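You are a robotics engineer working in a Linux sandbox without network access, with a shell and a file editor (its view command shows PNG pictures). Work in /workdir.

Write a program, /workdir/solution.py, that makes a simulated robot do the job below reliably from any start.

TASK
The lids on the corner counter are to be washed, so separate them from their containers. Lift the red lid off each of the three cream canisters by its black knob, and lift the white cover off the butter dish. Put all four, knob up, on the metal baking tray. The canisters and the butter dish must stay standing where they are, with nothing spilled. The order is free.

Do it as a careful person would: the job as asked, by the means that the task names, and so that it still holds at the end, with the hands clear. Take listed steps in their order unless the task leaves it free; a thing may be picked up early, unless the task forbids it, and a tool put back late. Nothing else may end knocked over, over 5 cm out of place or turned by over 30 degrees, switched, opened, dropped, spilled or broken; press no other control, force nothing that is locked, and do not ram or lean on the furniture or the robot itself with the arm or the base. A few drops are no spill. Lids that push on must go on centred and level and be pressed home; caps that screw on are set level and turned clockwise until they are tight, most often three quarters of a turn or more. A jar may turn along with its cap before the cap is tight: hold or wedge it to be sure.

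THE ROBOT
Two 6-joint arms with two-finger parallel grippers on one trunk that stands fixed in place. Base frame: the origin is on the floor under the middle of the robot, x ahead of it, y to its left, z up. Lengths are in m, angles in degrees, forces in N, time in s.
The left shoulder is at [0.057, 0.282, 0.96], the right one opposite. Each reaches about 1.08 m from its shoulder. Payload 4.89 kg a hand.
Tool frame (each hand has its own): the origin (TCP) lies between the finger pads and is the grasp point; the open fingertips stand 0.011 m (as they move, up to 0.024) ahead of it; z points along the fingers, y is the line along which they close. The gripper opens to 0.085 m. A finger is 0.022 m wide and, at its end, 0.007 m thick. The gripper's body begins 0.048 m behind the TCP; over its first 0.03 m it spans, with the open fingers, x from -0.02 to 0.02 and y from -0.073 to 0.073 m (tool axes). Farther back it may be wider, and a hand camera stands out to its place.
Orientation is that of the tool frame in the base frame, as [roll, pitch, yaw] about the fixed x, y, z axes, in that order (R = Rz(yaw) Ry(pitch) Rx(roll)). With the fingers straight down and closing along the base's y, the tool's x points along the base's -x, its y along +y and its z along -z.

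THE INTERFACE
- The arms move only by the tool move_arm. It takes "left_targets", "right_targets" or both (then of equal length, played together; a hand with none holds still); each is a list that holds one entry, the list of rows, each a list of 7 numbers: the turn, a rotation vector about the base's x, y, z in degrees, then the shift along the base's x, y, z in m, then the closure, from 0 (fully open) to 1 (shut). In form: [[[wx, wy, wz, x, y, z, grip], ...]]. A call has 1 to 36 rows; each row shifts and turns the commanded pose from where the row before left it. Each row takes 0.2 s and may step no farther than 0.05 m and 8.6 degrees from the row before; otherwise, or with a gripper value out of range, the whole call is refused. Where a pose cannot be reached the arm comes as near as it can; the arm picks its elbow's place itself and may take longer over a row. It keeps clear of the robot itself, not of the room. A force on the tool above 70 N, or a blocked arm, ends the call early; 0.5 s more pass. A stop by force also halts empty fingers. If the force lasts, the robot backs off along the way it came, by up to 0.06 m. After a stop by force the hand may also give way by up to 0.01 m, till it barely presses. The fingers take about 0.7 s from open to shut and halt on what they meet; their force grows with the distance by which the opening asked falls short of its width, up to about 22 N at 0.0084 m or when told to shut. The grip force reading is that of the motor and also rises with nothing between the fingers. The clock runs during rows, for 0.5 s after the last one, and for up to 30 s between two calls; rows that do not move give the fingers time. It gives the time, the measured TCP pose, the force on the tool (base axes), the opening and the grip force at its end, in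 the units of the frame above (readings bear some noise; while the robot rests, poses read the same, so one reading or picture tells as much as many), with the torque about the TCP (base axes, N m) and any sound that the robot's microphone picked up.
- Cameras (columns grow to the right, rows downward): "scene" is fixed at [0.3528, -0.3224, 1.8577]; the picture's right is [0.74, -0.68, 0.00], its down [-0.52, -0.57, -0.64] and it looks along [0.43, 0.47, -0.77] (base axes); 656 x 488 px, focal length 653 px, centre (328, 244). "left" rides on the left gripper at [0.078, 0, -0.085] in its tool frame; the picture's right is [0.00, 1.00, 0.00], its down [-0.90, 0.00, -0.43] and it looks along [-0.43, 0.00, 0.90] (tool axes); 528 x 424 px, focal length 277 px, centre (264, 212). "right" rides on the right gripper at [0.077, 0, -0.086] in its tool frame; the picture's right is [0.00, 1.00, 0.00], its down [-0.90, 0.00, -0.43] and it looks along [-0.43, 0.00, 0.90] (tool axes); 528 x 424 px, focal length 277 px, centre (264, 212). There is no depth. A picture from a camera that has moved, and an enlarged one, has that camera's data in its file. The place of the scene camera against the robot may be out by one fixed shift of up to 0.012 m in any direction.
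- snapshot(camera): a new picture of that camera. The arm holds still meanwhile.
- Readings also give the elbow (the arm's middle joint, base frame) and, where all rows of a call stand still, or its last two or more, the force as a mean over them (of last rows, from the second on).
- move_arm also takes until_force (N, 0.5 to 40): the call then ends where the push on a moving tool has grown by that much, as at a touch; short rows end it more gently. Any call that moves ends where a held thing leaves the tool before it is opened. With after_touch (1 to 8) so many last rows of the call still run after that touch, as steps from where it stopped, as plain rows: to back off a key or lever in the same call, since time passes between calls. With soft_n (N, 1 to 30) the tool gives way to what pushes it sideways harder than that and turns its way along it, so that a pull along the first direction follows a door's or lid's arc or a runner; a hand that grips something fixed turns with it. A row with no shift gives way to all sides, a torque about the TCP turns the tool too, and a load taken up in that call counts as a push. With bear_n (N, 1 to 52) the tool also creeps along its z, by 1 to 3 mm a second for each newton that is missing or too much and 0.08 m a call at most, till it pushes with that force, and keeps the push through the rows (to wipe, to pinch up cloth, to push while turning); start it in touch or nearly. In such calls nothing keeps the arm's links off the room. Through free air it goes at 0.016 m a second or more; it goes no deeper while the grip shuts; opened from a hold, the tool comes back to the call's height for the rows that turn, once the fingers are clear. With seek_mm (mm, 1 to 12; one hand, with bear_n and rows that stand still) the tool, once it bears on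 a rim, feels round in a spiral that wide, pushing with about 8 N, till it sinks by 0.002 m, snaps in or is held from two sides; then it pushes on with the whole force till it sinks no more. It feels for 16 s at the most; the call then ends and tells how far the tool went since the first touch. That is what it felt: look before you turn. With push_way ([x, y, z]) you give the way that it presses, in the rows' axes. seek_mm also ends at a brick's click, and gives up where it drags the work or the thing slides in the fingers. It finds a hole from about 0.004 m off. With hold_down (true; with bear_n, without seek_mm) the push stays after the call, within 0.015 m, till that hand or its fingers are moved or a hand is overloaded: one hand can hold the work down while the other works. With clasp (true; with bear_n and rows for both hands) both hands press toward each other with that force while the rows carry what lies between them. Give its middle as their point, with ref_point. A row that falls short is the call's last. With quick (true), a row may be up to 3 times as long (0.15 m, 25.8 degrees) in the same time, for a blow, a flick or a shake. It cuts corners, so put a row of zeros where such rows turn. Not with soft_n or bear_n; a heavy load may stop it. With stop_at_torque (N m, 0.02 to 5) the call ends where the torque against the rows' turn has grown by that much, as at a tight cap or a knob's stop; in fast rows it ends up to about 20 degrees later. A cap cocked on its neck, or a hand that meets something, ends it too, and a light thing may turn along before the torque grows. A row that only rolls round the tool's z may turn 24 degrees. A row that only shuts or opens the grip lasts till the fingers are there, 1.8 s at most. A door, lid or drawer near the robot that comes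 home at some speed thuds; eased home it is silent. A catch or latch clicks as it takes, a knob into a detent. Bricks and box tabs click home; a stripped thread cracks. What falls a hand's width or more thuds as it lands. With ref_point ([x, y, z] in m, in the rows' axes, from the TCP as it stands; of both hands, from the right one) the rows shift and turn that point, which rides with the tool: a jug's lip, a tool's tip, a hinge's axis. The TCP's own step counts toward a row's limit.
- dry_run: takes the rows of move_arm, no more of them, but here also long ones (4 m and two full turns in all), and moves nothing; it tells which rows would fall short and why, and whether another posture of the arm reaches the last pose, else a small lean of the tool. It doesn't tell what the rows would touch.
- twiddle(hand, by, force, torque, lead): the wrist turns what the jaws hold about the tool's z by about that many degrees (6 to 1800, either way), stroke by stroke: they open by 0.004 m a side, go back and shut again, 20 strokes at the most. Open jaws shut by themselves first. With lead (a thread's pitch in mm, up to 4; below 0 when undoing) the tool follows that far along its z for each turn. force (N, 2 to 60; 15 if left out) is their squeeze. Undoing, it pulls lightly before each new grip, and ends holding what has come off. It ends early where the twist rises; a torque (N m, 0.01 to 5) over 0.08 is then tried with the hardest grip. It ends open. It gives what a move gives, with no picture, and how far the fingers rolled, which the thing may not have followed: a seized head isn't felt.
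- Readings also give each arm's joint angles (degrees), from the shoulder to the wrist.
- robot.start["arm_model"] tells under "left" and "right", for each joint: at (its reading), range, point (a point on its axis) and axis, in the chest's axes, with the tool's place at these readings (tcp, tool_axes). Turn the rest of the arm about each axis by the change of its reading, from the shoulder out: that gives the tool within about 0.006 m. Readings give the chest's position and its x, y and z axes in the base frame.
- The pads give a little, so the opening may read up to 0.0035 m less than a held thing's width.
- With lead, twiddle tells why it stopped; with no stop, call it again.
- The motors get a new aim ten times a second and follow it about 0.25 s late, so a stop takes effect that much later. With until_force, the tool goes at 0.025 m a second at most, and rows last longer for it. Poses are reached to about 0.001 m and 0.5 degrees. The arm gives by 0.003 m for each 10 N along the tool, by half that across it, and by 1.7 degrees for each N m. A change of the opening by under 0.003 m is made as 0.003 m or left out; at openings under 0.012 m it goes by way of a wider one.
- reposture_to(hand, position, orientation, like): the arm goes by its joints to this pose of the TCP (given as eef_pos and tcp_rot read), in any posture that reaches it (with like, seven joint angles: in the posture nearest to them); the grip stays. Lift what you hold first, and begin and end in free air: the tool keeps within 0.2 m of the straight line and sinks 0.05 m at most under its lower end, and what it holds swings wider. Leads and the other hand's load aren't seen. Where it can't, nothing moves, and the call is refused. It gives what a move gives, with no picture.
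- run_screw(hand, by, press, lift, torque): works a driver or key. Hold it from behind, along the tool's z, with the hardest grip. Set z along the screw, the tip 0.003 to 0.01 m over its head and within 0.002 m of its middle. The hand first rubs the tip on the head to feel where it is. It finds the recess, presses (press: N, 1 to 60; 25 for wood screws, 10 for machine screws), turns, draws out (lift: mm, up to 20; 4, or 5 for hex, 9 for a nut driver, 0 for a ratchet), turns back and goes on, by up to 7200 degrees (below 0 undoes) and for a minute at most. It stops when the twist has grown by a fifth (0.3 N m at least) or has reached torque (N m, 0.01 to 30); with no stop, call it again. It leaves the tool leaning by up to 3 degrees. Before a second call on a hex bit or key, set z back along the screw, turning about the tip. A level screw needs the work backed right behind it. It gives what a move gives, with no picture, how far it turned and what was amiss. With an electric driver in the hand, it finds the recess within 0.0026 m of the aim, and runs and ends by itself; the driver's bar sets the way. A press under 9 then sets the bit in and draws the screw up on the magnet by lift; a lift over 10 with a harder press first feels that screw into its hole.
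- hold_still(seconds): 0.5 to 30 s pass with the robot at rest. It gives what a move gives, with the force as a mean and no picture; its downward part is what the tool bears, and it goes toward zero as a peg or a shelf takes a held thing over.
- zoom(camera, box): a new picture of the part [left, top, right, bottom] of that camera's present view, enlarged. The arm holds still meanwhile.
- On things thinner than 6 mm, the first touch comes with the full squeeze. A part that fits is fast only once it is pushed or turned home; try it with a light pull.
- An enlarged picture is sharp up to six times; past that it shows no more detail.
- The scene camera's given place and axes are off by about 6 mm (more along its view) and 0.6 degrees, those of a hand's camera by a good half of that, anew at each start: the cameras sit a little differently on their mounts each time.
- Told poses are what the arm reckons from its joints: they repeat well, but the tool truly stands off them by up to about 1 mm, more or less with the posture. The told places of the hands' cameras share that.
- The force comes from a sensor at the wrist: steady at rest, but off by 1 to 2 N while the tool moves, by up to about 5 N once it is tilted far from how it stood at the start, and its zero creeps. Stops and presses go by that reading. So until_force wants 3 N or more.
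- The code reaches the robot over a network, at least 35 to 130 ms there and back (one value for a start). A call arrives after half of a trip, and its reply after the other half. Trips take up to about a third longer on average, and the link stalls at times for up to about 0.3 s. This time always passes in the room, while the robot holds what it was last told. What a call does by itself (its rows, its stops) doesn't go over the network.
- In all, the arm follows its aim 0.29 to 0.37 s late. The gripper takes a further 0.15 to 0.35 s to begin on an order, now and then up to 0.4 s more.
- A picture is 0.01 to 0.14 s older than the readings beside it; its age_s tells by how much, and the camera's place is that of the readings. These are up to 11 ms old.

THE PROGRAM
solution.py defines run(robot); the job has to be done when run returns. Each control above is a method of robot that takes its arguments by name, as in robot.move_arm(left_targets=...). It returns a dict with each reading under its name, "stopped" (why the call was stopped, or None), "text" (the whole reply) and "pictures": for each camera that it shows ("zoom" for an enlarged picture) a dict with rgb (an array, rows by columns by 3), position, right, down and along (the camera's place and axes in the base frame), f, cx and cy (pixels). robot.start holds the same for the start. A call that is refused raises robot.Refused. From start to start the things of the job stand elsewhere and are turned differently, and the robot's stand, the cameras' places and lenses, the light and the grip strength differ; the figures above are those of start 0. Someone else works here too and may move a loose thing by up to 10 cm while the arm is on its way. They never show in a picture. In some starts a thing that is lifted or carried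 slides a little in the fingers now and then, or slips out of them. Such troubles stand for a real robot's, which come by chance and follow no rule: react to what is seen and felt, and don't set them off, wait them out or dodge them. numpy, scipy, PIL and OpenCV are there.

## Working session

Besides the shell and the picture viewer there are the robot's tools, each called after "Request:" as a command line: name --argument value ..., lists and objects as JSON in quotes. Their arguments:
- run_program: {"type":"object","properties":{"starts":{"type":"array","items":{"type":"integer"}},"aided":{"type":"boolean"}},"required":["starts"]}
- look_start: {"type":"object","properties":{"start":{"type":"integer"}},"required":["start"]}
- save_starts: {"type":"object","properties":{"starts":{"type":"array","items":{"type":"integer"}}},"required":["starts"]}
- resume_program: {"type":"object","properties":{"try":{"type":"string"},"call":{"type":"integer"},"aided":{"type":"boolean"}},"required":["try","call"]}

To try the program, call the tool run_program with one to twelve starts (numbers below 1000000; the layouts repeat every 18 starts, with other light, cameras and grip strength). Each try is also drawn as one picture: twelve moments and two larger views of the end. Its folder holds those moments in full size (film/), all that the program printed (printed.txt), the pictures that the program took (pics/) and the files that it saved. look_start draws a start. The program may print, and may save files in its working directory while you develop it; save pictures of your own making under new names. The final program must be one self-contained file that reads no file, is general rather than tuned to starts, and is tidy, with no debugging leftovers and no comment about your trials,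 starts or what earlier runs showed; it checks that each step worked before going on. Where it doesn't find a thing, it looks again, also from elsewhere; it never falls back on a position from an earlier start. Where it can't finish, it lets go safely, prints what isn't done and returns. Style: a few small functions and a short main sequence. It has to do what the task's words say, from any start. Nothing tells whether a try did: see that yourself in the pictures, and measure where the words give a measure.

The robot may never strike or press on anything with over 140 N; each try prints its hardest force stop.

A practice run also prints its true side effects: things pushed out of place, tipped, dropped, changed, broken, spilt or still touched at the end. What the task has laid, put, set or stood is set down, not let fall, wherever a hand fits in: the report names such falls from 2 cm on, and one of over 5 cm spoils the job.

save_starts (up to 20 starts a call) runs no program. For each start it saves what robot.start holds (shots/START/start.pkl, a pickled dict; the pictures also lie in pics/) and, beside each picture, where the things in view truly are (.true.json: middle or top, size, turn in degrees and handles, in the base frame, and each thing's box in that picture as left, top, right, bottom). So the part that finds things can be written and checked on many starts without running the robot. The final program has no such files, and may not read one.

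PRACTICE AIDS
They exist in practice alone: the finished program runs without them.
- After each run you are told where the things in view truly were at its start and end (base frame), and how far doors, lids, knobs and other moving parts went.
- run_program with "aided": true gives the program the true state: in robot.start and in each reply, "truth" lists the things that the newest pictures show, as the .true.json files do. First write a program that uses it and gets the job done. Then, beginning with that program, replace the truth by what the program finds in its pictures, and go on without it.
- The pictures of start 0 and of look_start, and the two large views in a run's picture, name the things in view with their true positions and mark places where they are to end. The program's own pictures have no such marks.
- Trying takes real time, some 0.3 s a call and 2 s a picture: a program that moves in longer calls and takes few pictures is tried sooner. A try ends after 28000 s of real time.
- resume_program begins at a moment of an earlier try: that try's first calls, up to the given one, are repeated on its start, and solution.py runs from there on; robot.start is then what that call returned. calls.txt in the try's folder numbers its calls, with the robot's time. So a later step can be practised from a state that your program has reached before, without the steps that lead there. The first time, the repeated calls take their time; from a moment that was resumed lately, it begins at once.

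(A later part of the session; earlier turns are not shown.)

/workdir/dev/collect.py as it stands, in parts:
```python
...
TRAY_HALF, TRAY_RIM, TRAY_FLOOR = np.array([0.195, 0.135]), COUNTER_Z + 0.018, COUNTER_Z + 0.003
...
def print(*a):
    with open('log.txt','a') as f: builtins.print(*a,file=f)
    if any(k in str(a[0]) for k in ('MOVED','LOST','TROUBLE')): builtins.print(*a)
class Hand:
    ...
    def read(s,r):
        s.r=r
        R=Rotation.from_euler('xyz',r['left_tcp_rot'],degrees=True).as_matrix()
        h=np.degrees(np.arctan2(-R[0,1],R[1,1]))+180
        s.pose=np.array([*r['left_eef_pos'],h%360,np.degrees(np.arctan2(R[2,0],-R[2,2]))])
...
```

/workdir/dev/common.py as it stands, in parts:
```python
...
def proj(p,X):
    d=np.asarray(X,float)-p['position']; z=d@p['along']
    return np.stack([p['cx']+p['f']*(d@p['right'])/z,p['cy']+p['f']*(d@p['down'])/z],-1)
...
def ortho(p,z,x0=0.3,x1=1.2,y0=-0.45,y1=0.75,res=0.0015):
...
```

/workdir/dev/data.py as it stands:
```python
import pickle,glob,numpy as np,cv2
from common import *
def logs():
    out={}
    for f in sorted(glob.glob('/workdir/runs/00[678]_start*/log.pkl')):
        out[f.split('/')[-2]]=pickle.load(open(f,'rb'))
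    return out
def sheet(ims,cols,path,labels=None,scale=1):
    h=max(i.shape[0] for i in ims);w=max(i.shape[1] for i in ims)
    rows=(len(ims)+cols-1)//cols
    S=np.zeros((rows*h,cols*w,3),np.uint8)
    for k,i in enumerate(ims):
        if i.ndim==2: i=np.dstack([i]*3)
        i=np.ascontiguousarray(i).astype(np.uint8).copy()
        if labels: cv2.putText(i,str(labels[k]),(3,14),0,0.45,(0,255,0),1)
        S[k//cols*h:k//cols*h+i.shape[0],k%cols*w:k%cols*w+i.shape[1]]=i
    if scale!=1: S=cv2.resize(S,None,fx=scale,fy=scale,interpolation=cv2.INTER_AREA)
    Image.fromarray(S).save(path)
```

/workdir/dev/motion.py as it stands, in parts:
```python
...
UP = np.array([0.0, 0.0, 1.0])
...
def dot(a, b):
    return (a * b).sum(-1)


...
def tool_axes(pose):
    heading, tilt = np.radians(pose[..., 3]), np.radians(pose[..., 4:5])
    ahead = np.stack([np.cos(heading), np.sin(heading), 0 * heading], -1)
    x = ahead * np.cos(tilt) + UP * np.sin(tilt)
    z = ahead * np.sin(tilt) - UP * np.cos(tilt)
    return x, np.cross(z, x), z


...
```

```bash
cd /workdir/dev && sed -i 's/def logs():/def logs(pat="00[678]"):/; s#glob.glob(./workdir/runs/00\[678\]_start\*/log.pkl.)#glob.glob(f"/workdir/runs/{pat}_start*/log.pkl")#' data.py && python -c "
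from data import *
L=logs('009')
l=L['009_start21']
print([x[0] for x in l])
idx=[i for i,x in enumerate(l) if x[0][0]=='s']
sel=idx[:5]+idx[5:6]+idx[8:11]+idx[-3:]
sheet([l[i][1]['rgb'] for i in sel],4,'a.png',[l[i][0] for i in sel])
"
```

```text
['s0', 's1', 's2', 's3', 's4', 'hover popcorn lid', 'mid popcorn lid', 'at popcorn lid', 'after popcorn lid', 's0', 's1', 's2', 'hover butter dish lid', 'mid butter dish lid', 'at butter dish lid', 'after butter dish lid', 's0', 's1', 's2', 'hover butter dish lid', 'mid butter dish lid', 'at butter dish lid', 'over butter dish lid', 'after butter dish lid', 's0', 's1', 's2', 'hover coffee lid', 'mid coffee lid', 'at coffee lid', 'over coffee lid', 'after coffee lid', 's0', 's1', 's2', 'hover corn lid', 'mid corn lid', 'at corn lid', 'after corn lid', 's0', 's1', 's2', 'hover corn lid', 'mid corn lid', 'at corn lid', 'over corn lid', 'after corn lid', 's0', 's1', 's2']
```

View /workdir/dev/a.png

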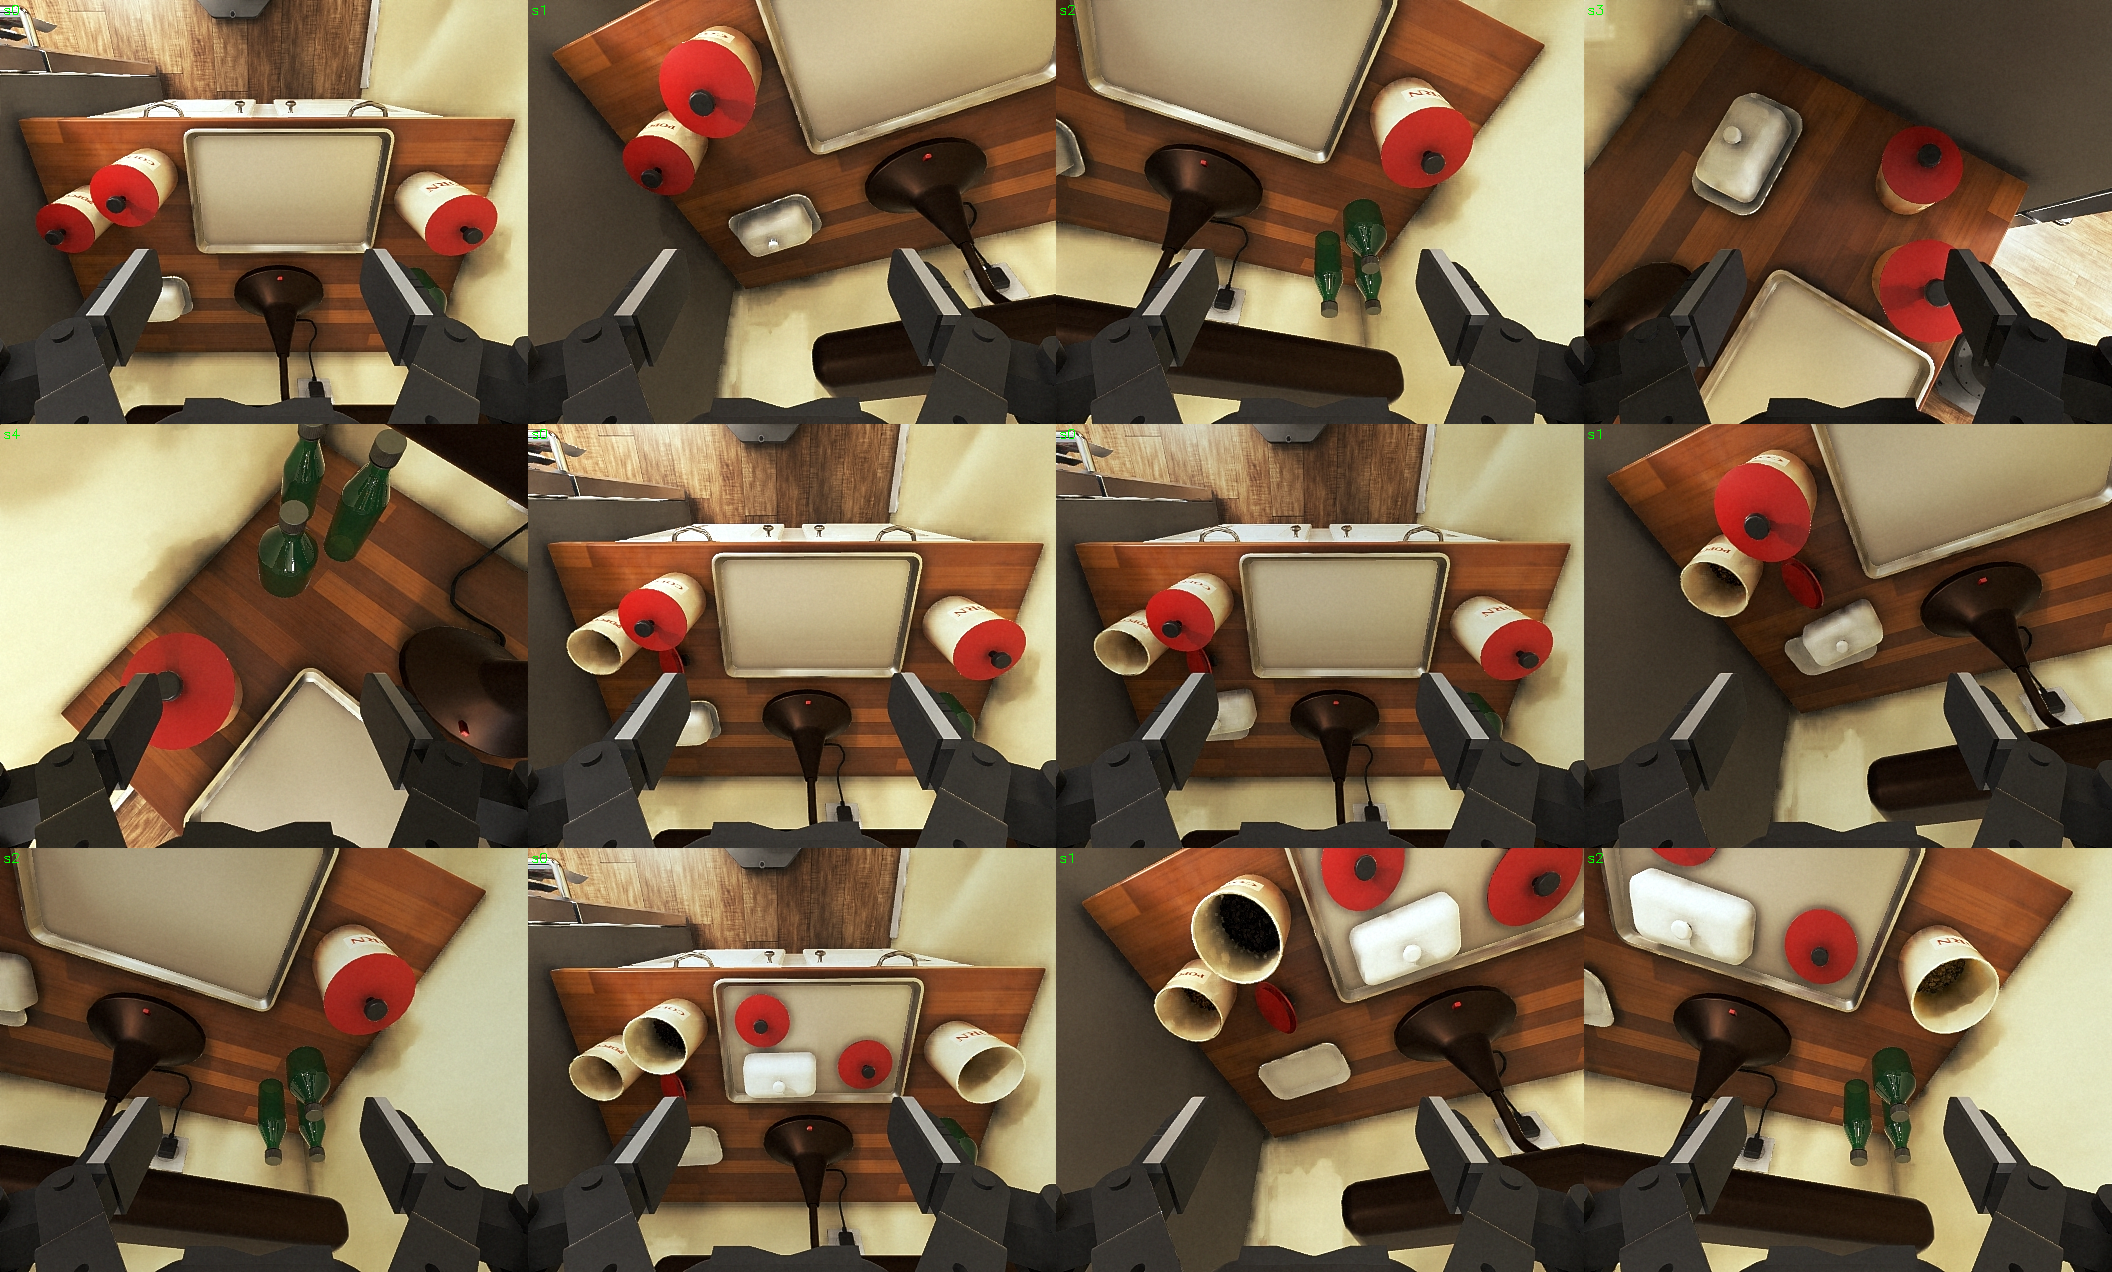

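```bash
cd /workdir/dev && cat > vision.py <<'E'
RED, PALE, BRIGHT, DARK, WOOD = (5, -10, 5), (-3, 0, 5), (0, 3, 4), (-4, 0, 0), (3, 0, -3)


class View:
    """A picture of the hand camera, with the hand itself blanked out."""

    def __init__(self, picture, pose, opening):
        self.place, self.focal = np.array(picture["position"]), picture["f"]
        along = np.array(picture["along"])
        self.matrix = np.float32([self.focal * np.array(picture["right"]) + (picture["cx"] - 0.5) * along,
                                  self.focal * np.array(picture["down"]) + (picture["cy"] - 0.5) * along, along])
        self.logs = np.log(cv2.GaussianBlur(np.float32(picture["rgb"]), (0, 0), 0.7) + 8)
        tip = 0.028 - 0.16 * opening
        for side in (-1, 1):
            finger = [(x, side * (opening / 2 + y), z) for x in (-0.013, 0.014) for y, z in ((-0.003, tip), (0.011, tip), (-0.003, tip - 0.04))]
            knuckle = [(x, side * y, -0.055) for x in (-0.02, 0.022) for y in (0.016, 0.085)]
            palm = [(x, side * y, z) for x, z in ((0.0, -0.053), (0.04, -0.075), (0.0, -0.08)) for y in (0, 0.085)]
            for corners in (finger + knuckle, palm):
                pixels = np.stack(self.project(pose[:3] + np.array(corners) @ np.array(tool_axes(pose))), -1)
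                cv2.fillConvexPoly(self.logs, cv2.convexHull(np.int32(pixels)), (np.nan,) * 3)
        self.cues = {}

    def project(self, points):
        u, v, depth = np.moveaxis(np.float32(points - self.place) @ self.matrix.T, -1, 0)
        return u / np.maximum(depth, 0.001), v / np.maximum(depth, 0.001)

    def sample(self, cue, points):
        if cue not in self.cues:
            self.cues[cue] = self.logs @ np.float32(cue)
        return cv2.remap(self.cues[cue], *self.project(points), cv2.INTER_LINEAR, borderValue=np.nan)


def prism(half, rounding, low, high, cue, count):
    angles = np.linspace(0, 2 * np.pi, count, endpoint=False) + 0.05
    ways = np.stack([np.cos(angles), np.sin(angles)], -1)
    rim = ways / np.abs(ways).max(1, keepdims=True) * half
    core = np.clip(rim, np.subtract(rounding, half), np.subtract(half, rounding))
    normals = (rim - core) / np.linalg.norm(rim - core, axis=1, keepdims=True)
    return core + rounding * normals, normals, low, high, cue


def lie_axes(lies):
    lean = Rotation.from_rotvec(np.stack([-lies[..., 5], lies[..., 4], 0 * lies[..., 4]], -1))
    return (lean * Rotation.from_rotvec(np.radians(lies[..., 3:4]) * UP)).as_matrix().swapaxes(-1, -2)


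def match(views, shape, lies, reach=0.0):
    axes, scores = lie_axes(lies), []
    for number, (rim, normals, low, high, cue) in enumerate(shape):
        outward = normals @ axes[:, :2]
        points = lies[:, None, :3] + rim @ axes[:, :2] + (number == 0) * lies[:, 6, None, None] * outward
        total, count = 0, 0.3 * len(rim)
        for view in views:
            sight = view.place - points
            edge = points + np.where(dot(sight, outward) > 0, low, high)[..., None] * axes[:, None, 2]
            across = outward * np.maximum(reach, 1.2 * np.linalg.norm(sight[:, :1], axis=-1, keepdims=True) / view.focal)
            step = view.sample(cue, edge - across) - view.sample(cue, edge + across)
            total, count = total + np.nansum(step / np.sqrt(1 + step**2), 1), count + np.isfinite(step).sum(1)
        scores.append(total / count)
    return np.array(scores)
E
cat > lab.py <<'E'
import numpy as np,cv2
from data import *
exec(open('/workdir/dev/motion.py').read());exec(open('/workdir/dev/vision.py').read())
np.set_printoptions(suppress=True,precision=3,linewidth=220)
def mk(e): return View(e[1],e[3],e[4])
def draw(e,shape,lie,im=None,col=(0,255,255)):
    v=mk(e)
    if im is None:
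        im=e[1]['rgb'].copy();im[np.isnan(v.logs[...,0])]//=np.uint8([1,2,1]);im[np.isnan(v.logs[...,0]),2]=120
    A=lie_axes(np.array(lie,float))
    for k,(rim,n,lo,hi,c) in enumerate(shape):
        o=n@A[:2];p=lie[:3]+rim@A[:2]+(k==0)*lie[6]*o
        q=p+np.where(dot(v.place-p,o)>0,lo,hi)[:,None]*A[2]
        for u,w in zip(*v.project(q)):
            if 0<=u<527 and 0<=w<423: im[int(round(w)),int(round(u))]=col;im[int(round(w))+1,int(round(u))]=col
    return im
def tlie(t):
    if 'handles' in t: return np.array([*t['handles'][0],t['yaw'],0,0,0 if 'butter' in t['name'] else t['size'][0]/2-.054])
    return np.array([*t['centre'][:2],.928,t['yaw'],0,0,0])
E
python - <<'E'
from lab import *
L=logs('009');l=L['009_start19']
LID=[prism((.054,.054),.054,-.032,-.026,RED,48),prism((.0135,.0135),.0135,-.004,.004,DARK,24)]
COV=[prism((.075,.043),.02,-.069,-.03,BRIGHT,64),prism((.0115,.0115),.0115,-.003,.003,BRIGHT,24)]
TR=[prism((.195,.135),.02,-.002,0,PALE,100)]
ims=[]
for n in ['s0','s1','s3','hover butter dish lid','mid butter dish lid','after butter dish lid','mid coffee lid','over coffee lid','at corn lid']:
    e=[e for e in l if e[0]==n][0];im=draw(e,TR,tlie(e[2]['baking tray']))
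    for k,t in e[2].items():
        if 'lid' in k: draw(e,COV if 'butter' in k else LID,tlie(t),im)
    ims.append(im)
sheet(ims,3,'a.png',scale=1.25)
E
```

```text
(no output)
```

View /workdir/dev/a.png

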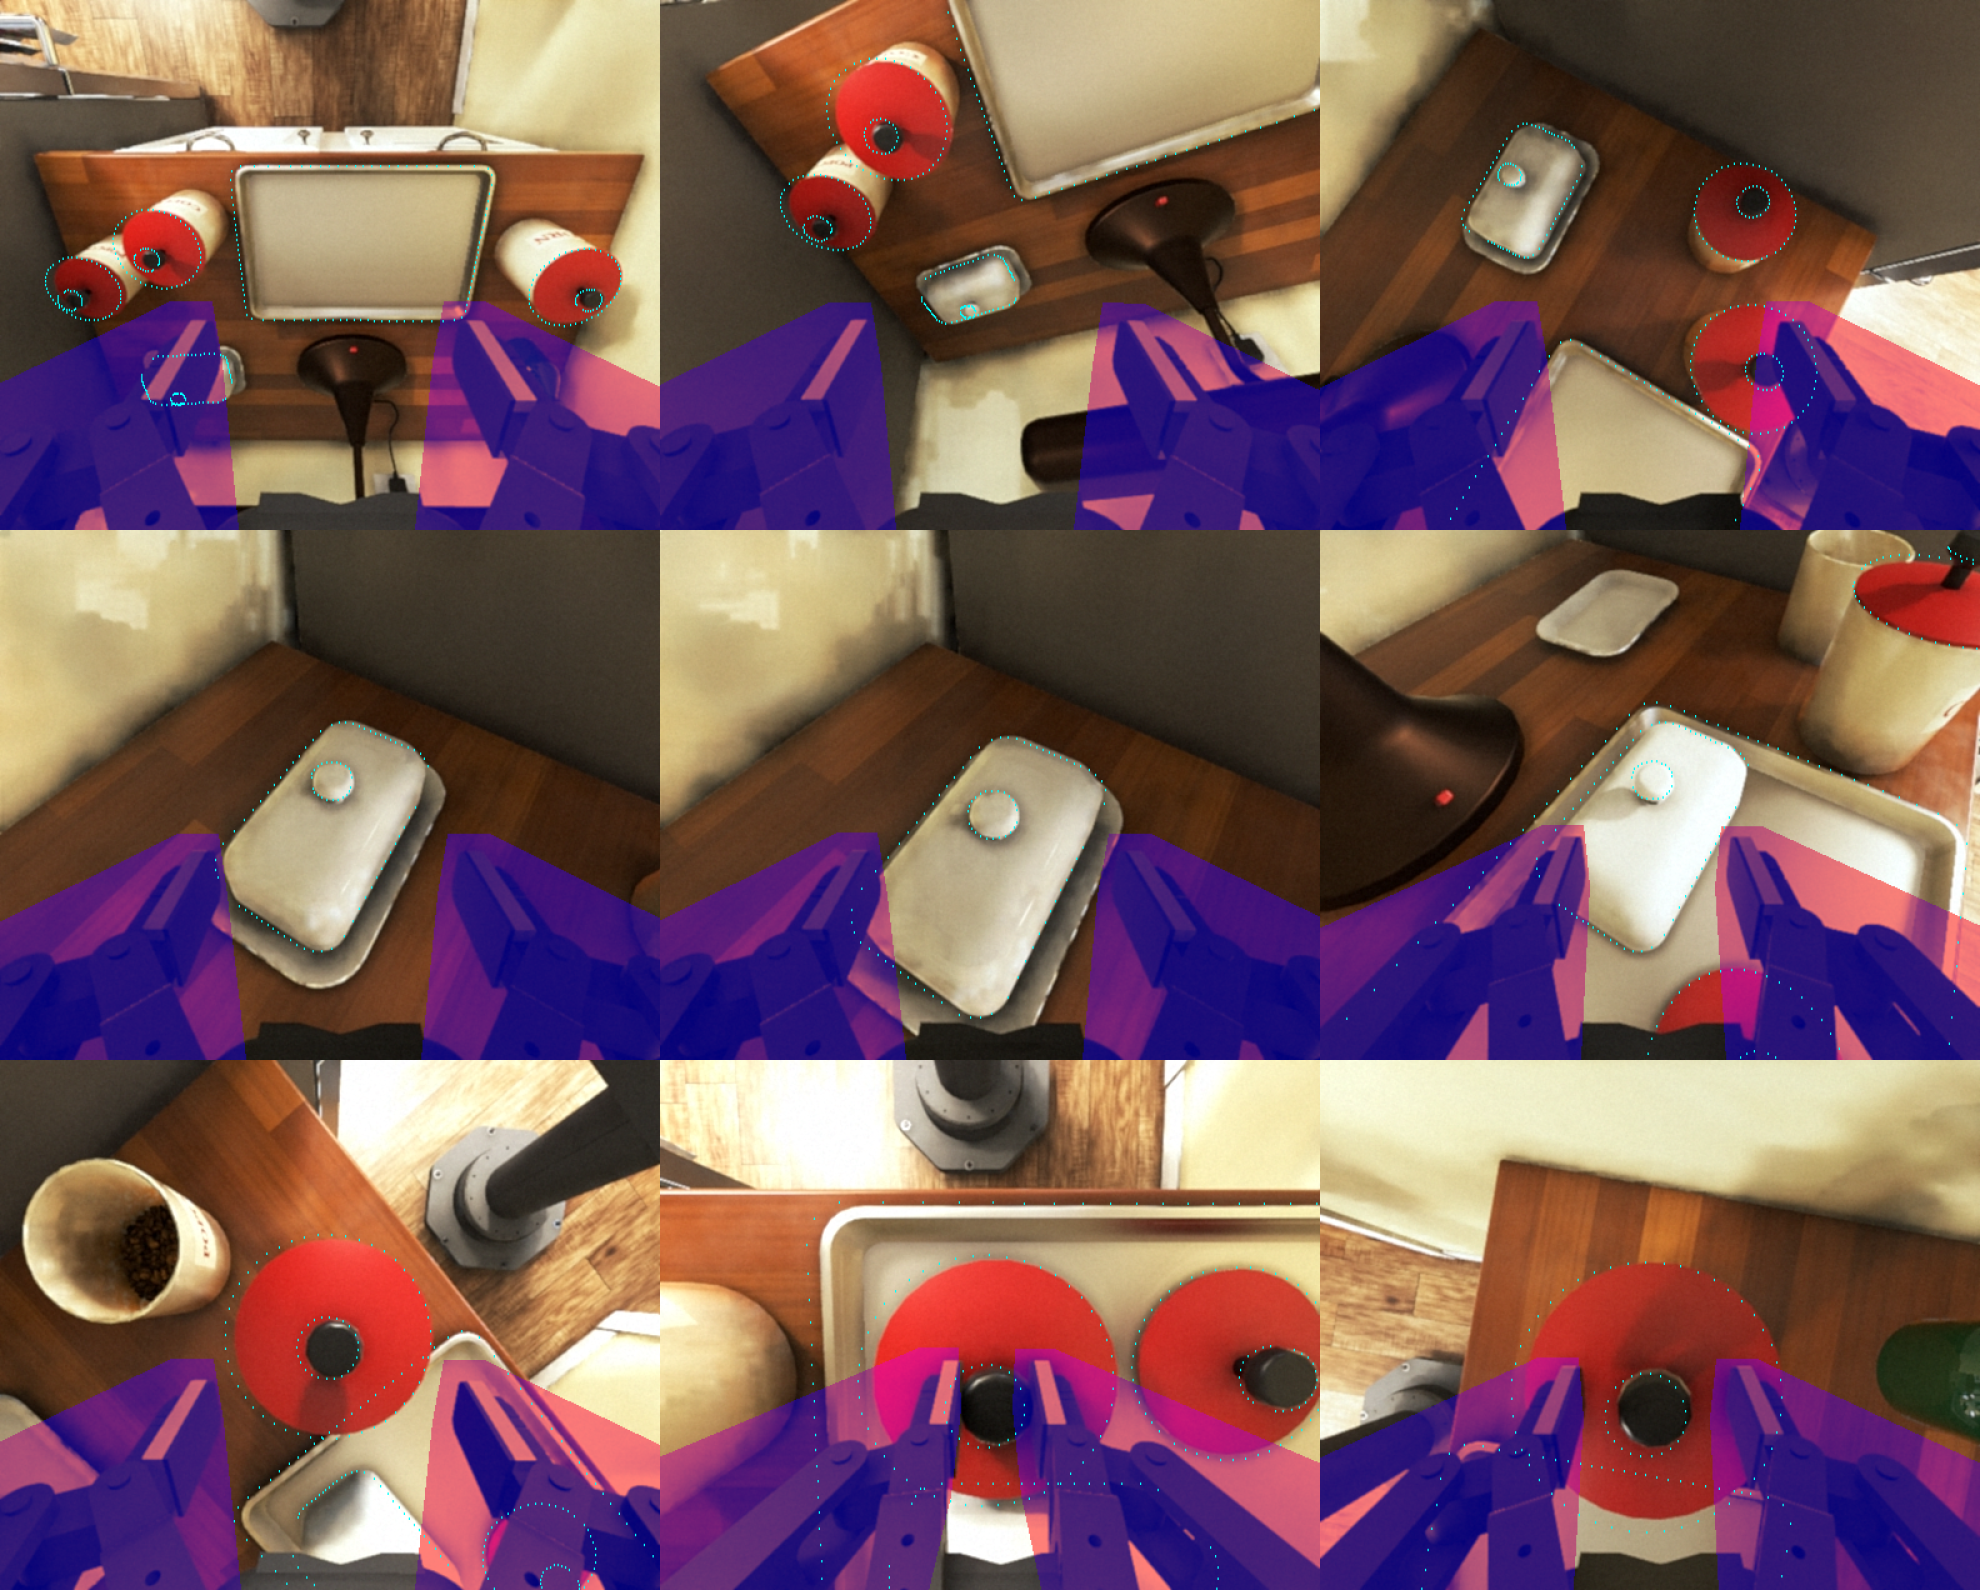

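```bash
cd /workdir/dev && python - <<'E'
s=open('vision.py').read()
s=s.replace("""            knuckle = [(x, side * y, -0.055) for x in (-0.02, 0.022) for y in (0.016, 0.085)]
            palm = [(x, side * y, z) for x, z in ((0.0, -0.053), (0.04, -0.075), (0.0, -0.08)) for y in (0, 0.085)]
            for corners in (finger + knuckle, palm):
""","""            knuckle = [(x, side * y, -0.055) for x in (-0.02, 0.022) for y in (0.022, 0.07)]
            palm = [(x, side * y, z) for x, z in ((0.018, -0.047), (0.0, -0.08)) for y in (0, 0.085)]
            for corners in (finger + knuckle, palm):
""").replace("tip = 0.028 - 0.16 * opening","tip = 0.028 - 0.19 * opening")
open('vision.py','w').write(s)
E
cat > calib.py <<'E'
from lab import *
from scipy.optimize import minimize
import copy,time
L={**logs('007'),**logs('009')}
def shapes(q):
    return dict(red=[prism((.054+q[0],)*2,.054+q[0],-.032+q[1],-.029+q[2],RED,48),prism((.012+q[3],)*2,.012+q[3],-.003+q[4],.003+q[5],DARK,24)],
     cov=[prism((.074+q[6],.042+q[7]),.02+q[8],-.069+q[9],-.034+q[10],BRIGHT,64),prism((.0115+q[11],)*2,.0115+q[11],-.002+q[12],.002+q[13],BRIGHT,24)],
     tray=[prism((.195+q[14],.135+q[15]),.02+q[16],-.002+q[17],q[17],PALE,100)])
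D={}
for k,l in L.items():
    items=[];ns=0
    for e in l:
        n=e[0]
        if n=='scene' or n.startswith('over') or n.startswith('at'): continue
        if n[0]=='s':
            ns+=1
            if ns>5: continue
        v=mk(e);v.A=np.array(tool_axes(e[3]));v.p0=v.place.copy();v.m0=v.matrix.copy()
        obj=[]
        for name,t in e[2].items():
            if 'lid' in name and t['tilt']==0 and (n[0]=='s' or n.endswith(name)): obj.append(('cov' if 'butter' in name else 'red',tlie(t)))
            if 'tray' in name and (n[0]=='s' or n[0]=='a'): obj.append(('tray',tlie(t)))
        items.append((v,[(kk,np.array([o for k2,o in obj if k2==kk])) for kk in ('red','cov','tray') if any(k2==kk for k2,_ in obj)]))
    D[k]=items
def setm(items,m):
    for v,_ in items:
        v.place=v.p0+m[:3]@v.A;v.matrix=np.float32(v.m0@Rotation.from_rotvec(m[3:]@v.A).as_matrix().T)
def sc(items,S,reach=0,only=None): return sum(match([v],S[kk],o,reach).sum() for v,obj in items for kk,o in obj if only in (None,kk))
q=np.zeros(18);M={k:np.zeros(6) for k in list(D)[:10]}
for it in range(3):
    S=shapes(q)
    for k in M:
        for reach in ((.004,0) if it==0 else (0,)):
            def f(m): setm(D[k],m/1000);return -sc(D[k],S,reach)
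            r=minimize(f,M[k],method='BFGS',options=dict(eps=.3,maxiter=12));M[k]=r.x;f(r.x)
    for kk,ix in (('red',range(6)),('cov',range(6,14)),('tray',range(14,18))):
        ix=list(ix)
        def f(x): q[ix]=x/1000;S=shapes(q);return -sum(sc(D[k],S,0,kk) for k in M)
        r=minimize(f,q[ix]*1000,method='BFGS',options=dict(eps=.15,maxiter=10));f(r.x)
    print((q*1000).round(1),flush=True)
for k in M: print(k,M[k].round(1))
pickle.dump(M,open('mounts.pkl','wb'))
E
timeout 570 python calib.py
```

```text
[-0.7  1.4  1.3  0.6 -1.1 -0.6  0.6  0.7 -1.6  2.9  3.3 -0.8 -2.1  1.4  0.4  0.5  2.2 -1.1]
[-0.7  1.4  1.3  0.6 -1.1 -0.6  0.8  0.7 -1.6  3.   3.2 -0.7 -2.3  1.3  0.3  0.4  2.2 -1.1]
[-0.7  1.4  1.3  0.6 -1.1 -0.6  0.8  0.7 -1.6  3.   3.2 -0.7 -2.3  1.3  0.3  0.4  2.2 -1.1]
007_start2 [ 0.9 -1.3 -9.  -8.3 -5.5 -0. ]
007_start3 [-2.8 -1.9 -2.9 -4.8 -0.3 -0.7]
007_start4 [-1.1 -0.4 -2.7 -0.3 -0.8  0.4]
007_start5 [-4.5 -2.7  9.  -3.2  1.  -1.5]
007_start6 [ 2.3 -0.3  1.5 -3.6  9.1  5.1]
007_start7 [-3.1 -1.2  6.4 -2.   2.2  1.5]
009_start19 [ 1.5 -2.3 -3.1  3.   1.   1.3]
009_start20 [-5.7  0.6  7.  -3.2  3.1 -3.9]
009_start21 [-7.8 -0.2  0.9 -6.3 -0.2 -0.4]
009_start22 [ 1.8 -1.3 -7.   7.2 -0.4 -3. ]
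```

```bash
cd /workdir/dev && cat > fing.py <<'E'
from lab import *
from scipy.optimize import minimize
L={**logs('007'),**logs('009')};M=pickle.load(open('mounts.pkl','rb'))
ims=[]
for k in list(M)[:8]:
    e=L[k][0];p=dict(e[1]);A=np.array(tool_axes(e[3]));m=M[k]/1000
    R=Rotation.from_rotvec(m[3:]@A).as_matrix()
    p['position']=np.array(p['position'])+m[:3]@A
    for a in ('right','down','along'): p[a]=R@np.array(p[a])
    ys=np.arange(-.06,.06,.00015);zs=np.arange(.02,-.04,-.0002)
    Z,Y=np.meshgrid(zs,ys,indexing='ij')
    uv=proj(p,e[3][:3]+np.stack([0*Y+.011,Y,Z],-1)@A).astype(np.float32)-.5
    im=cv2.remap(p['rgb'],uv[...,0],uv[...,1],cv2.INTER_CUBIC)
    for y in (-.05,-.0425,.0425,.05): im[::3,np.argmin(abs(ys-y))]=(0,255,255)
    for z in (.011,-.027): im[np.argmin(abs(zs-z)),::3]=(0,255,255)
    ims.append(np.concatenate([im[:,:200],im[:,-200:]],1))
sheet(ims,4,'a.png',list(M))
E
python fing.py
```

```text
(no output)
```

View /workdir/dev/a.png

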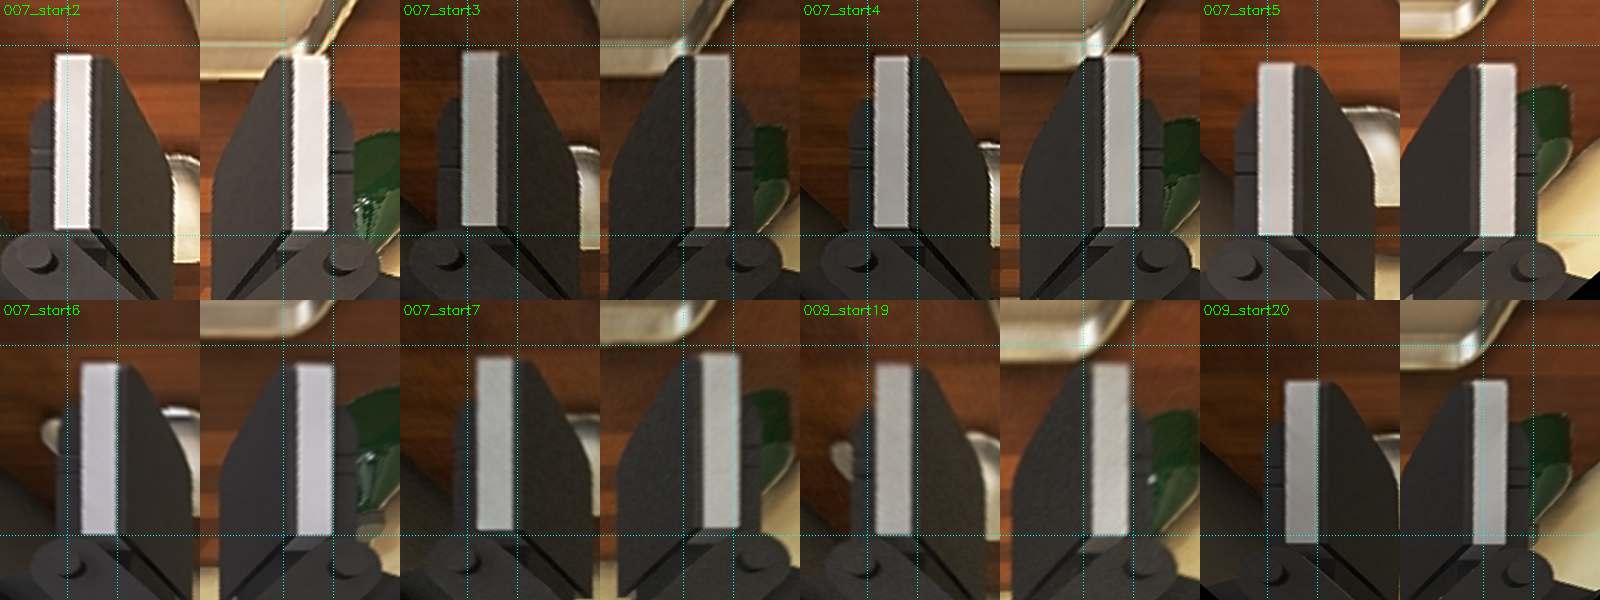

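```bash
cd /workdir/dev && cat >> vision.py <<'E'


def refine(views, shape, lie, spread, reach):
    rng, spread = np.random.default_rng(0), np.array(spread)
    middle, root = np.zeros(7), np.eye(7)
    for turn in range(14):
        draws = middle + rng.normal(size=(240, 7)) @ root
        scores = match(views, shape, lie + draws * spread, reach * 0.7**turn).mean(0) - 0.002 * dot(draws, draws)
        best = draws[np.argsort(-scores)[:24]]
        root = np.linalg.cholesky(0.7 * np.cov(best.T) + 0.3 * root.T @ root).T
        middle = best.mean(0)
    lie = lie + middle * spread
    return lie, match(views, shape, lie[None])[:, 0]
E
cat > fing2.py <<'E'
from lab import *
import time,copy
L={**logs('007'),**logs('009')};M=pickle.load(open('mounts.pkl','rb'))
def strip(side,zc=-.009,yc=.0472,hz=.0172):
    rim,n,lo,hi,c=prism((.0027,hz),.001,0,0,(0,0,4),32)
    return rim+(side*yc,zc),n,lo,hi,c
def toolview(e):
    v=mk(e);A=np.array(tool_axes(e[3]))[[1,2,0]]
    v.logs=np.log(cv2.GaussianBlur(np.float32(e[1]['rgb']),(0,0),.7)+8)
    v.place=A@(v.place-e[3][:3]);v.matrix=np.float32(v.matrix@A.T);return v
out={}
for k,l in L.items():
    r=[]
    for e in [e for e in l if e[0][0]=='s' and e[0]!='scene'][:2]:
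        lie,s=refine([toolview(e)],[strip(-1),strip(1)],np.array([0,0,.011,0,0,0,0.]),[.004,.005,.004,0,0,0,0],.003)
        r.append(-(lie[[2,0,1]]-[.011,0,0])*1000)
        print(k,r[-1].round(1),s.round(2),end=' ')
    print(M.get(k,np.zeros(6)).round(1), e[1]['f']);out[k]=r[0]/1000
pickle.dump(out,open('fmounts.pkl','wb'))
E
python fing2.py
```

```text
007_start2 [-0.9  0.7 -8.3] [0.74 0.69] 007_start2 [-0.6  0.6 -7.7] [0.74 0.7 ] [ 0.9 -1.3 -9.  -8.3 -5.5 -0. ] 276.7
007_start3 [-3.4 -0.9 -3.4] [0.74 0.74] 007_start3 [-3.6 -0.4 -3.4] [0.74 0.74] [-2.8 -1.9 -2.9 -4.8 -0.3 -0.7] 276.7
007_start4 [-1.4 -1.3 -3.3] [0.75 0.75] 007_start4 [-1.7 -1.2 -3.2] [0.75 0.75] [-1.1 -0.4 -2.7 -0.3 -0.8  0.4] 276.7
007_start5 [-3.9 -0.3  9.4] [0.74 0.74] 007_start5 [-4.4  0.3  9.4] [0.72 0.73] [-4.5 -2.7  9.  -3.2  1.  -1.5] 276.7
007_start6 [ 4.2 -1.6  1.6] [0.74 0.73] 007_start6 [ 3.2 -1.6  2.2] [0.74 0.73] [ 2.3 -0.3  1.5 -3.6  9.1  5.1] 276.7
007_start7 [-2.9 -2.4  5.9] [0.72 0.7 ] 007_start7 [-3.2 -2.7  6.4] [0.7  0.68] [-3.1 -1.2  6.4 -2.   2.2  1.5] 276.7
009_start19 [ 2.7 -2.9 -3.4] [0.73 0.72] 009_start19 [ 2.3 -3.2 -4.2] [0.72 0.71] [ 1.5 -2.3 -3.1  3.   1.   1.3] 276.7
009_start20 [-1.5  1.9  6.1] [0.74 0.74] 009_start20 [-1.7  2.   6. ] [0.71 0.72] [-5.7  0.6  7.  -3.2  3.1 -3.9] 276.7
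009_start21 [-6.   2.1  1. ] [0.75 0.75] 009_start21 [-6.1  1.8  0.9] [0.75 0.74] [-7.8 -0.2  0.9 -6.3 -0.2 -0.4] 276.7
009_start22 [ 1.4 -1.2 -7.6] [0.67 0.62] 009_start22 [ 1.2 -0.7 -7.9] [0.69 0.69] [ 1.8 -1.3 -7.   7.2 -0.4 -3. ] 276.7
009_start24 [-0.3  3.  -0.1] [0.72 0.73] 009_start24 [-0.7  2.7 -0.1] [0.72 0.73] [0. 0. 0. 0. 0. 0.] 276.7
009_start25 [-3.9 -2.3  1. ] [0.74 0.74] 009_start25 [-3.3 -2.5  1. ] [0.74 0.74] [0. 0. 0. 0. 0. 0.] 276.7
009_start36 [-0.9  0.6  2.8] [0.74 0.74] 009_start36 [-0.5  0.5  2.6] [0.73 0.71] [0. 0. 0. 0. 0. 0.] 276.7
```

```bash
cd /workdir/dev && cat >> vision.py <<'E'


def search(views, shape, ranges, spread, reach, seeds):
    lies = np.stack(np.meshgrid(*ranges), -1).reshape(-1, len(ranges))
    lies = np.pad(lies, ((0, 0), (0, 7 - len(ranges))))
    rim, normals, *rest = shape[0]
    rough = [(rim[::2], normals[::2], *rest)]
    scores = np.concatenate([match(views, rough, some, reach)[0] for some in np.array_split(lies, len(lies) // 2000 + 1)])
    found = []
    for _ in range(seeds):
        seed = lies[scores.argmax()]
        scores[np.linalg.norm(lies[:, :3] - seed[:3], axis=1) < 2.5 * reach] = -1
        found.append(refine(views, shape, seed, spread, reach / 2))
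    return sorted(found, key=lambda fit: -fit[1].mean())


RED_LID = [prism((0.0533, 0.0533), 0.0533, -0.0306, -0.0277, RED, 40), prism((0.0126, 0.0126), 0.0126, -0.004, 0.0025, DARK, 20)]
COVER = [prism((0.0748, 0.0427), 0.018, -0.066, -0.031, BRIGHT, 56), prism((0.0108, 0.0108), 0.0108, -0.004, 0.0033, BRIGHT, 20)]
TRAY = [prism(TRAY_HALF, 0.022, -0.003, -0.001, PALE, 120)]
COUNTER = [prism((0.31, 0.4575), 0.005, -0.003, 0, WOOD, 160)]
E
cat >> lab.py <<'E'
FM=pickle.load(open('fmounts.pkl','rb'))
def mkc(k,e):
    p=dict(e[1]);p['position']=np.array(p['position'])+FM[k]@np.array(tool_axes(e[3]));return View(p,e[3],e[4])
def surveys(l):
    out=[]
    for e in l:
        if e[0]=='s0': out.append([e])
        elif e[0] in('s1','s2','s3'): out[-1].append(e)
    return out
E
cat > t5.py <<'E'
from lab import *
import time
L=logs('009')
ar=np.arange
for k,l in L.items():
    S=surveys(l);V=[mkc(k,e) for e in S[0]];T=S[0][-1][2];t0=time.time()
    c,s=search(V[:1],COUNTER,[ar(.65,1.0,.02),ar(-.05,.4,.02),[.91],ar(-20,21,2.5)],[.01,.01,0,1.5,0,0,0],.02,3)[0];t1=time.time()
    print(k,'counter',c[:4],s,end=' ')
    for n in (1,4):
        f=search(V[:n],TRAY,[ar(.55,1.1,.02),ar(-.2,.6,.02),[.928],ar(0,180,6)],[.01,.01,0,3,0,0,0],.02,3);t2=time.time()
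        print('tray',((f[0][0]-tlie(T['baking tray']))[:2]*1000).round(1),f[0][0][3].round(1),[x[1][0].round(2).item() for x in f],end=' ')
    print(round(t1-t0,1),round(t2-t1,1))
E
python t5.py
```

```text
009_start19 counter [0.836 0.137 0.91  0.579] [0.434] tray [-2.   3.8] 90.1 [0.72, 0.44, 0.36] tray [-1.2  2.1] 90.2 [0.81, 0.53, 0.44] 0.4 2.2
009_start20 counter [ 0.833  0.178  0.91  -0.639] [0.378] tray [ 0.2 -0.5] 89.7 [0.73, 0.43, 0.36] tray [ 0.8 -0.6] 89.9 [0.84, 0.52, 0.46] 0.4 2.6
009_start21 counter [0.835 0.13  0.91  0.286] [0.411] tray [-1.7  0.1] 90.0 [0.74, 0.43, 0.37] tray [-1.5 -1. ] 90.2 [0.85, 0.53, 0.46] 0.4 2.4
009_start22 counter [ 0.832  0.185  0.91  -0.593] [0.463] tray [-1.5  4.5] 89.7 [0.72, 0.44, 0.37] tray [-1.1  3. ] 89.8 [0.79, 0.5, 0.43] 0.3 2.1
009_start24 counter [ 0.832  0.184  0.91  -0.001] [0.443] tray [-3.2  2.4] 89.9 [0.74, 0.45, 0.36] tray [-2.7  0.4] 90.1 [0.78, 0.45, 0.42] 0.3 2.2
009_start25 counter [ 0.834  0.181  0.91  -0.388] [0.393] tray [0.9 1.9] 89.7 [0.73, 0.44, 0.36] tray [1.2 1.5] 89.9 [0.84, 0.54, 0.47] 0.4 2.2
009_start36 counter [ 0.836  0.182  0.91  -0.071] [0.348] tray [-4.5  1.6] 89.9 [0.66, 0.35, 0.35] tray [-3.5  0.4] 89.7 [0.78, 0.49, 0.41] 0.4 2.3
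```

```bash
cd /workdir/dev && cat > t6.py <<'E'
from lab import *
L=logs('009')
# wood edge profiles on the counter plane
for k,l in list(L.items())[:7]:
    S=surveys(l);V=[mkc(k,e) for e in S[0]];dy=S[0][-1][2]['coffee lid']['centre'][1]+.05
    out=[]
    for ax,rng,oth,sg in ((0,(.48,.56),(-.25,0.0),1),(0,(1.08,1.2),(-.2,0.1),-1),(1,(-.33,-.24),(.53,1.1),1),(1,(.58,.69),(.53,.7),-1)):
        a=np.arange(*rng,.001);b=np.linspace(*oth,60);A,B=np.meshgrid(a,b,indexing='ij')
        P=np.stack([A,B+dy,0*A+.91] if ax==0 else [B,A+dy,0*A+.91],-1)
        r=[]
        for v in V:
            s=v.sample(WOOD,P);d=sg*(s[4:]-s[:-4]);n=np.isfinite(d).sum(1);d=np.nansum(np.tanh(d),1)/(n+10)
            if d.max()>.25: r.append(round(float(a[2+d.argmax()]),3))
        out.append(r)
    print(k,out)
e=L['009_start24'];S=surveys(e)[0]
def corr(k,e):
    p=dict(e[1]);p['position']=np.array(p['position'])+FM[k]@np.array(tool_axes(e[3]));return p
ims=[ortho(corr('009_start24',S[i]),z,x0=.45,x1=1.2,y0=-.35,y1=.7,res=.0015) for i,z in((1,.92),(2,.92),(1,1.245),(2,1.245))]
sheet(ims,2,'a.png')
E
python t6.py
```

```text
009_start19 [[0.53, 0.531, 0.528], [1.15, 1.152, 1.149, 1.154], [-0.276, -0.275, -0.281], [0.644, 0.642]]
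009_start20 [[0.528, 0.528, 0.529], [1.157, 1.156, 1.152, 1.163], [-0.284, -0.28, -0.286], [0.64, 0.64]]
009_start21 [[0.528, 0.528, 0.529], [1.152, 1.152, 1.153, 1.158], [-0.282, -0.281, -0.285], [0.639, 0.638]]
009_start22 [[0.527, 0.53, 0.524], [1.155, 1.145, 1.15], [-0.274, -0.276, -0.281], [0.647, 0.645]]
009_start24 [[0.518, 0.527, 0.528], [1.145, 1.15, 1.145, 1.157], [-0.278, -0.273, -0.286], [0.643, 0.642]]
009_start25 [[0.522, 0.531, 0.527], [1.155, 1.16, 1.153, 1.154], [-0.28, -0.279, -0.282], [0.643, 0.643]]
009_start36 [[0.527, 0.528, 0.527], [1.147, 1.15, 1.147, 1.153], [-0.278, -0.278, -0.283], [0.642, 0.642]]
```

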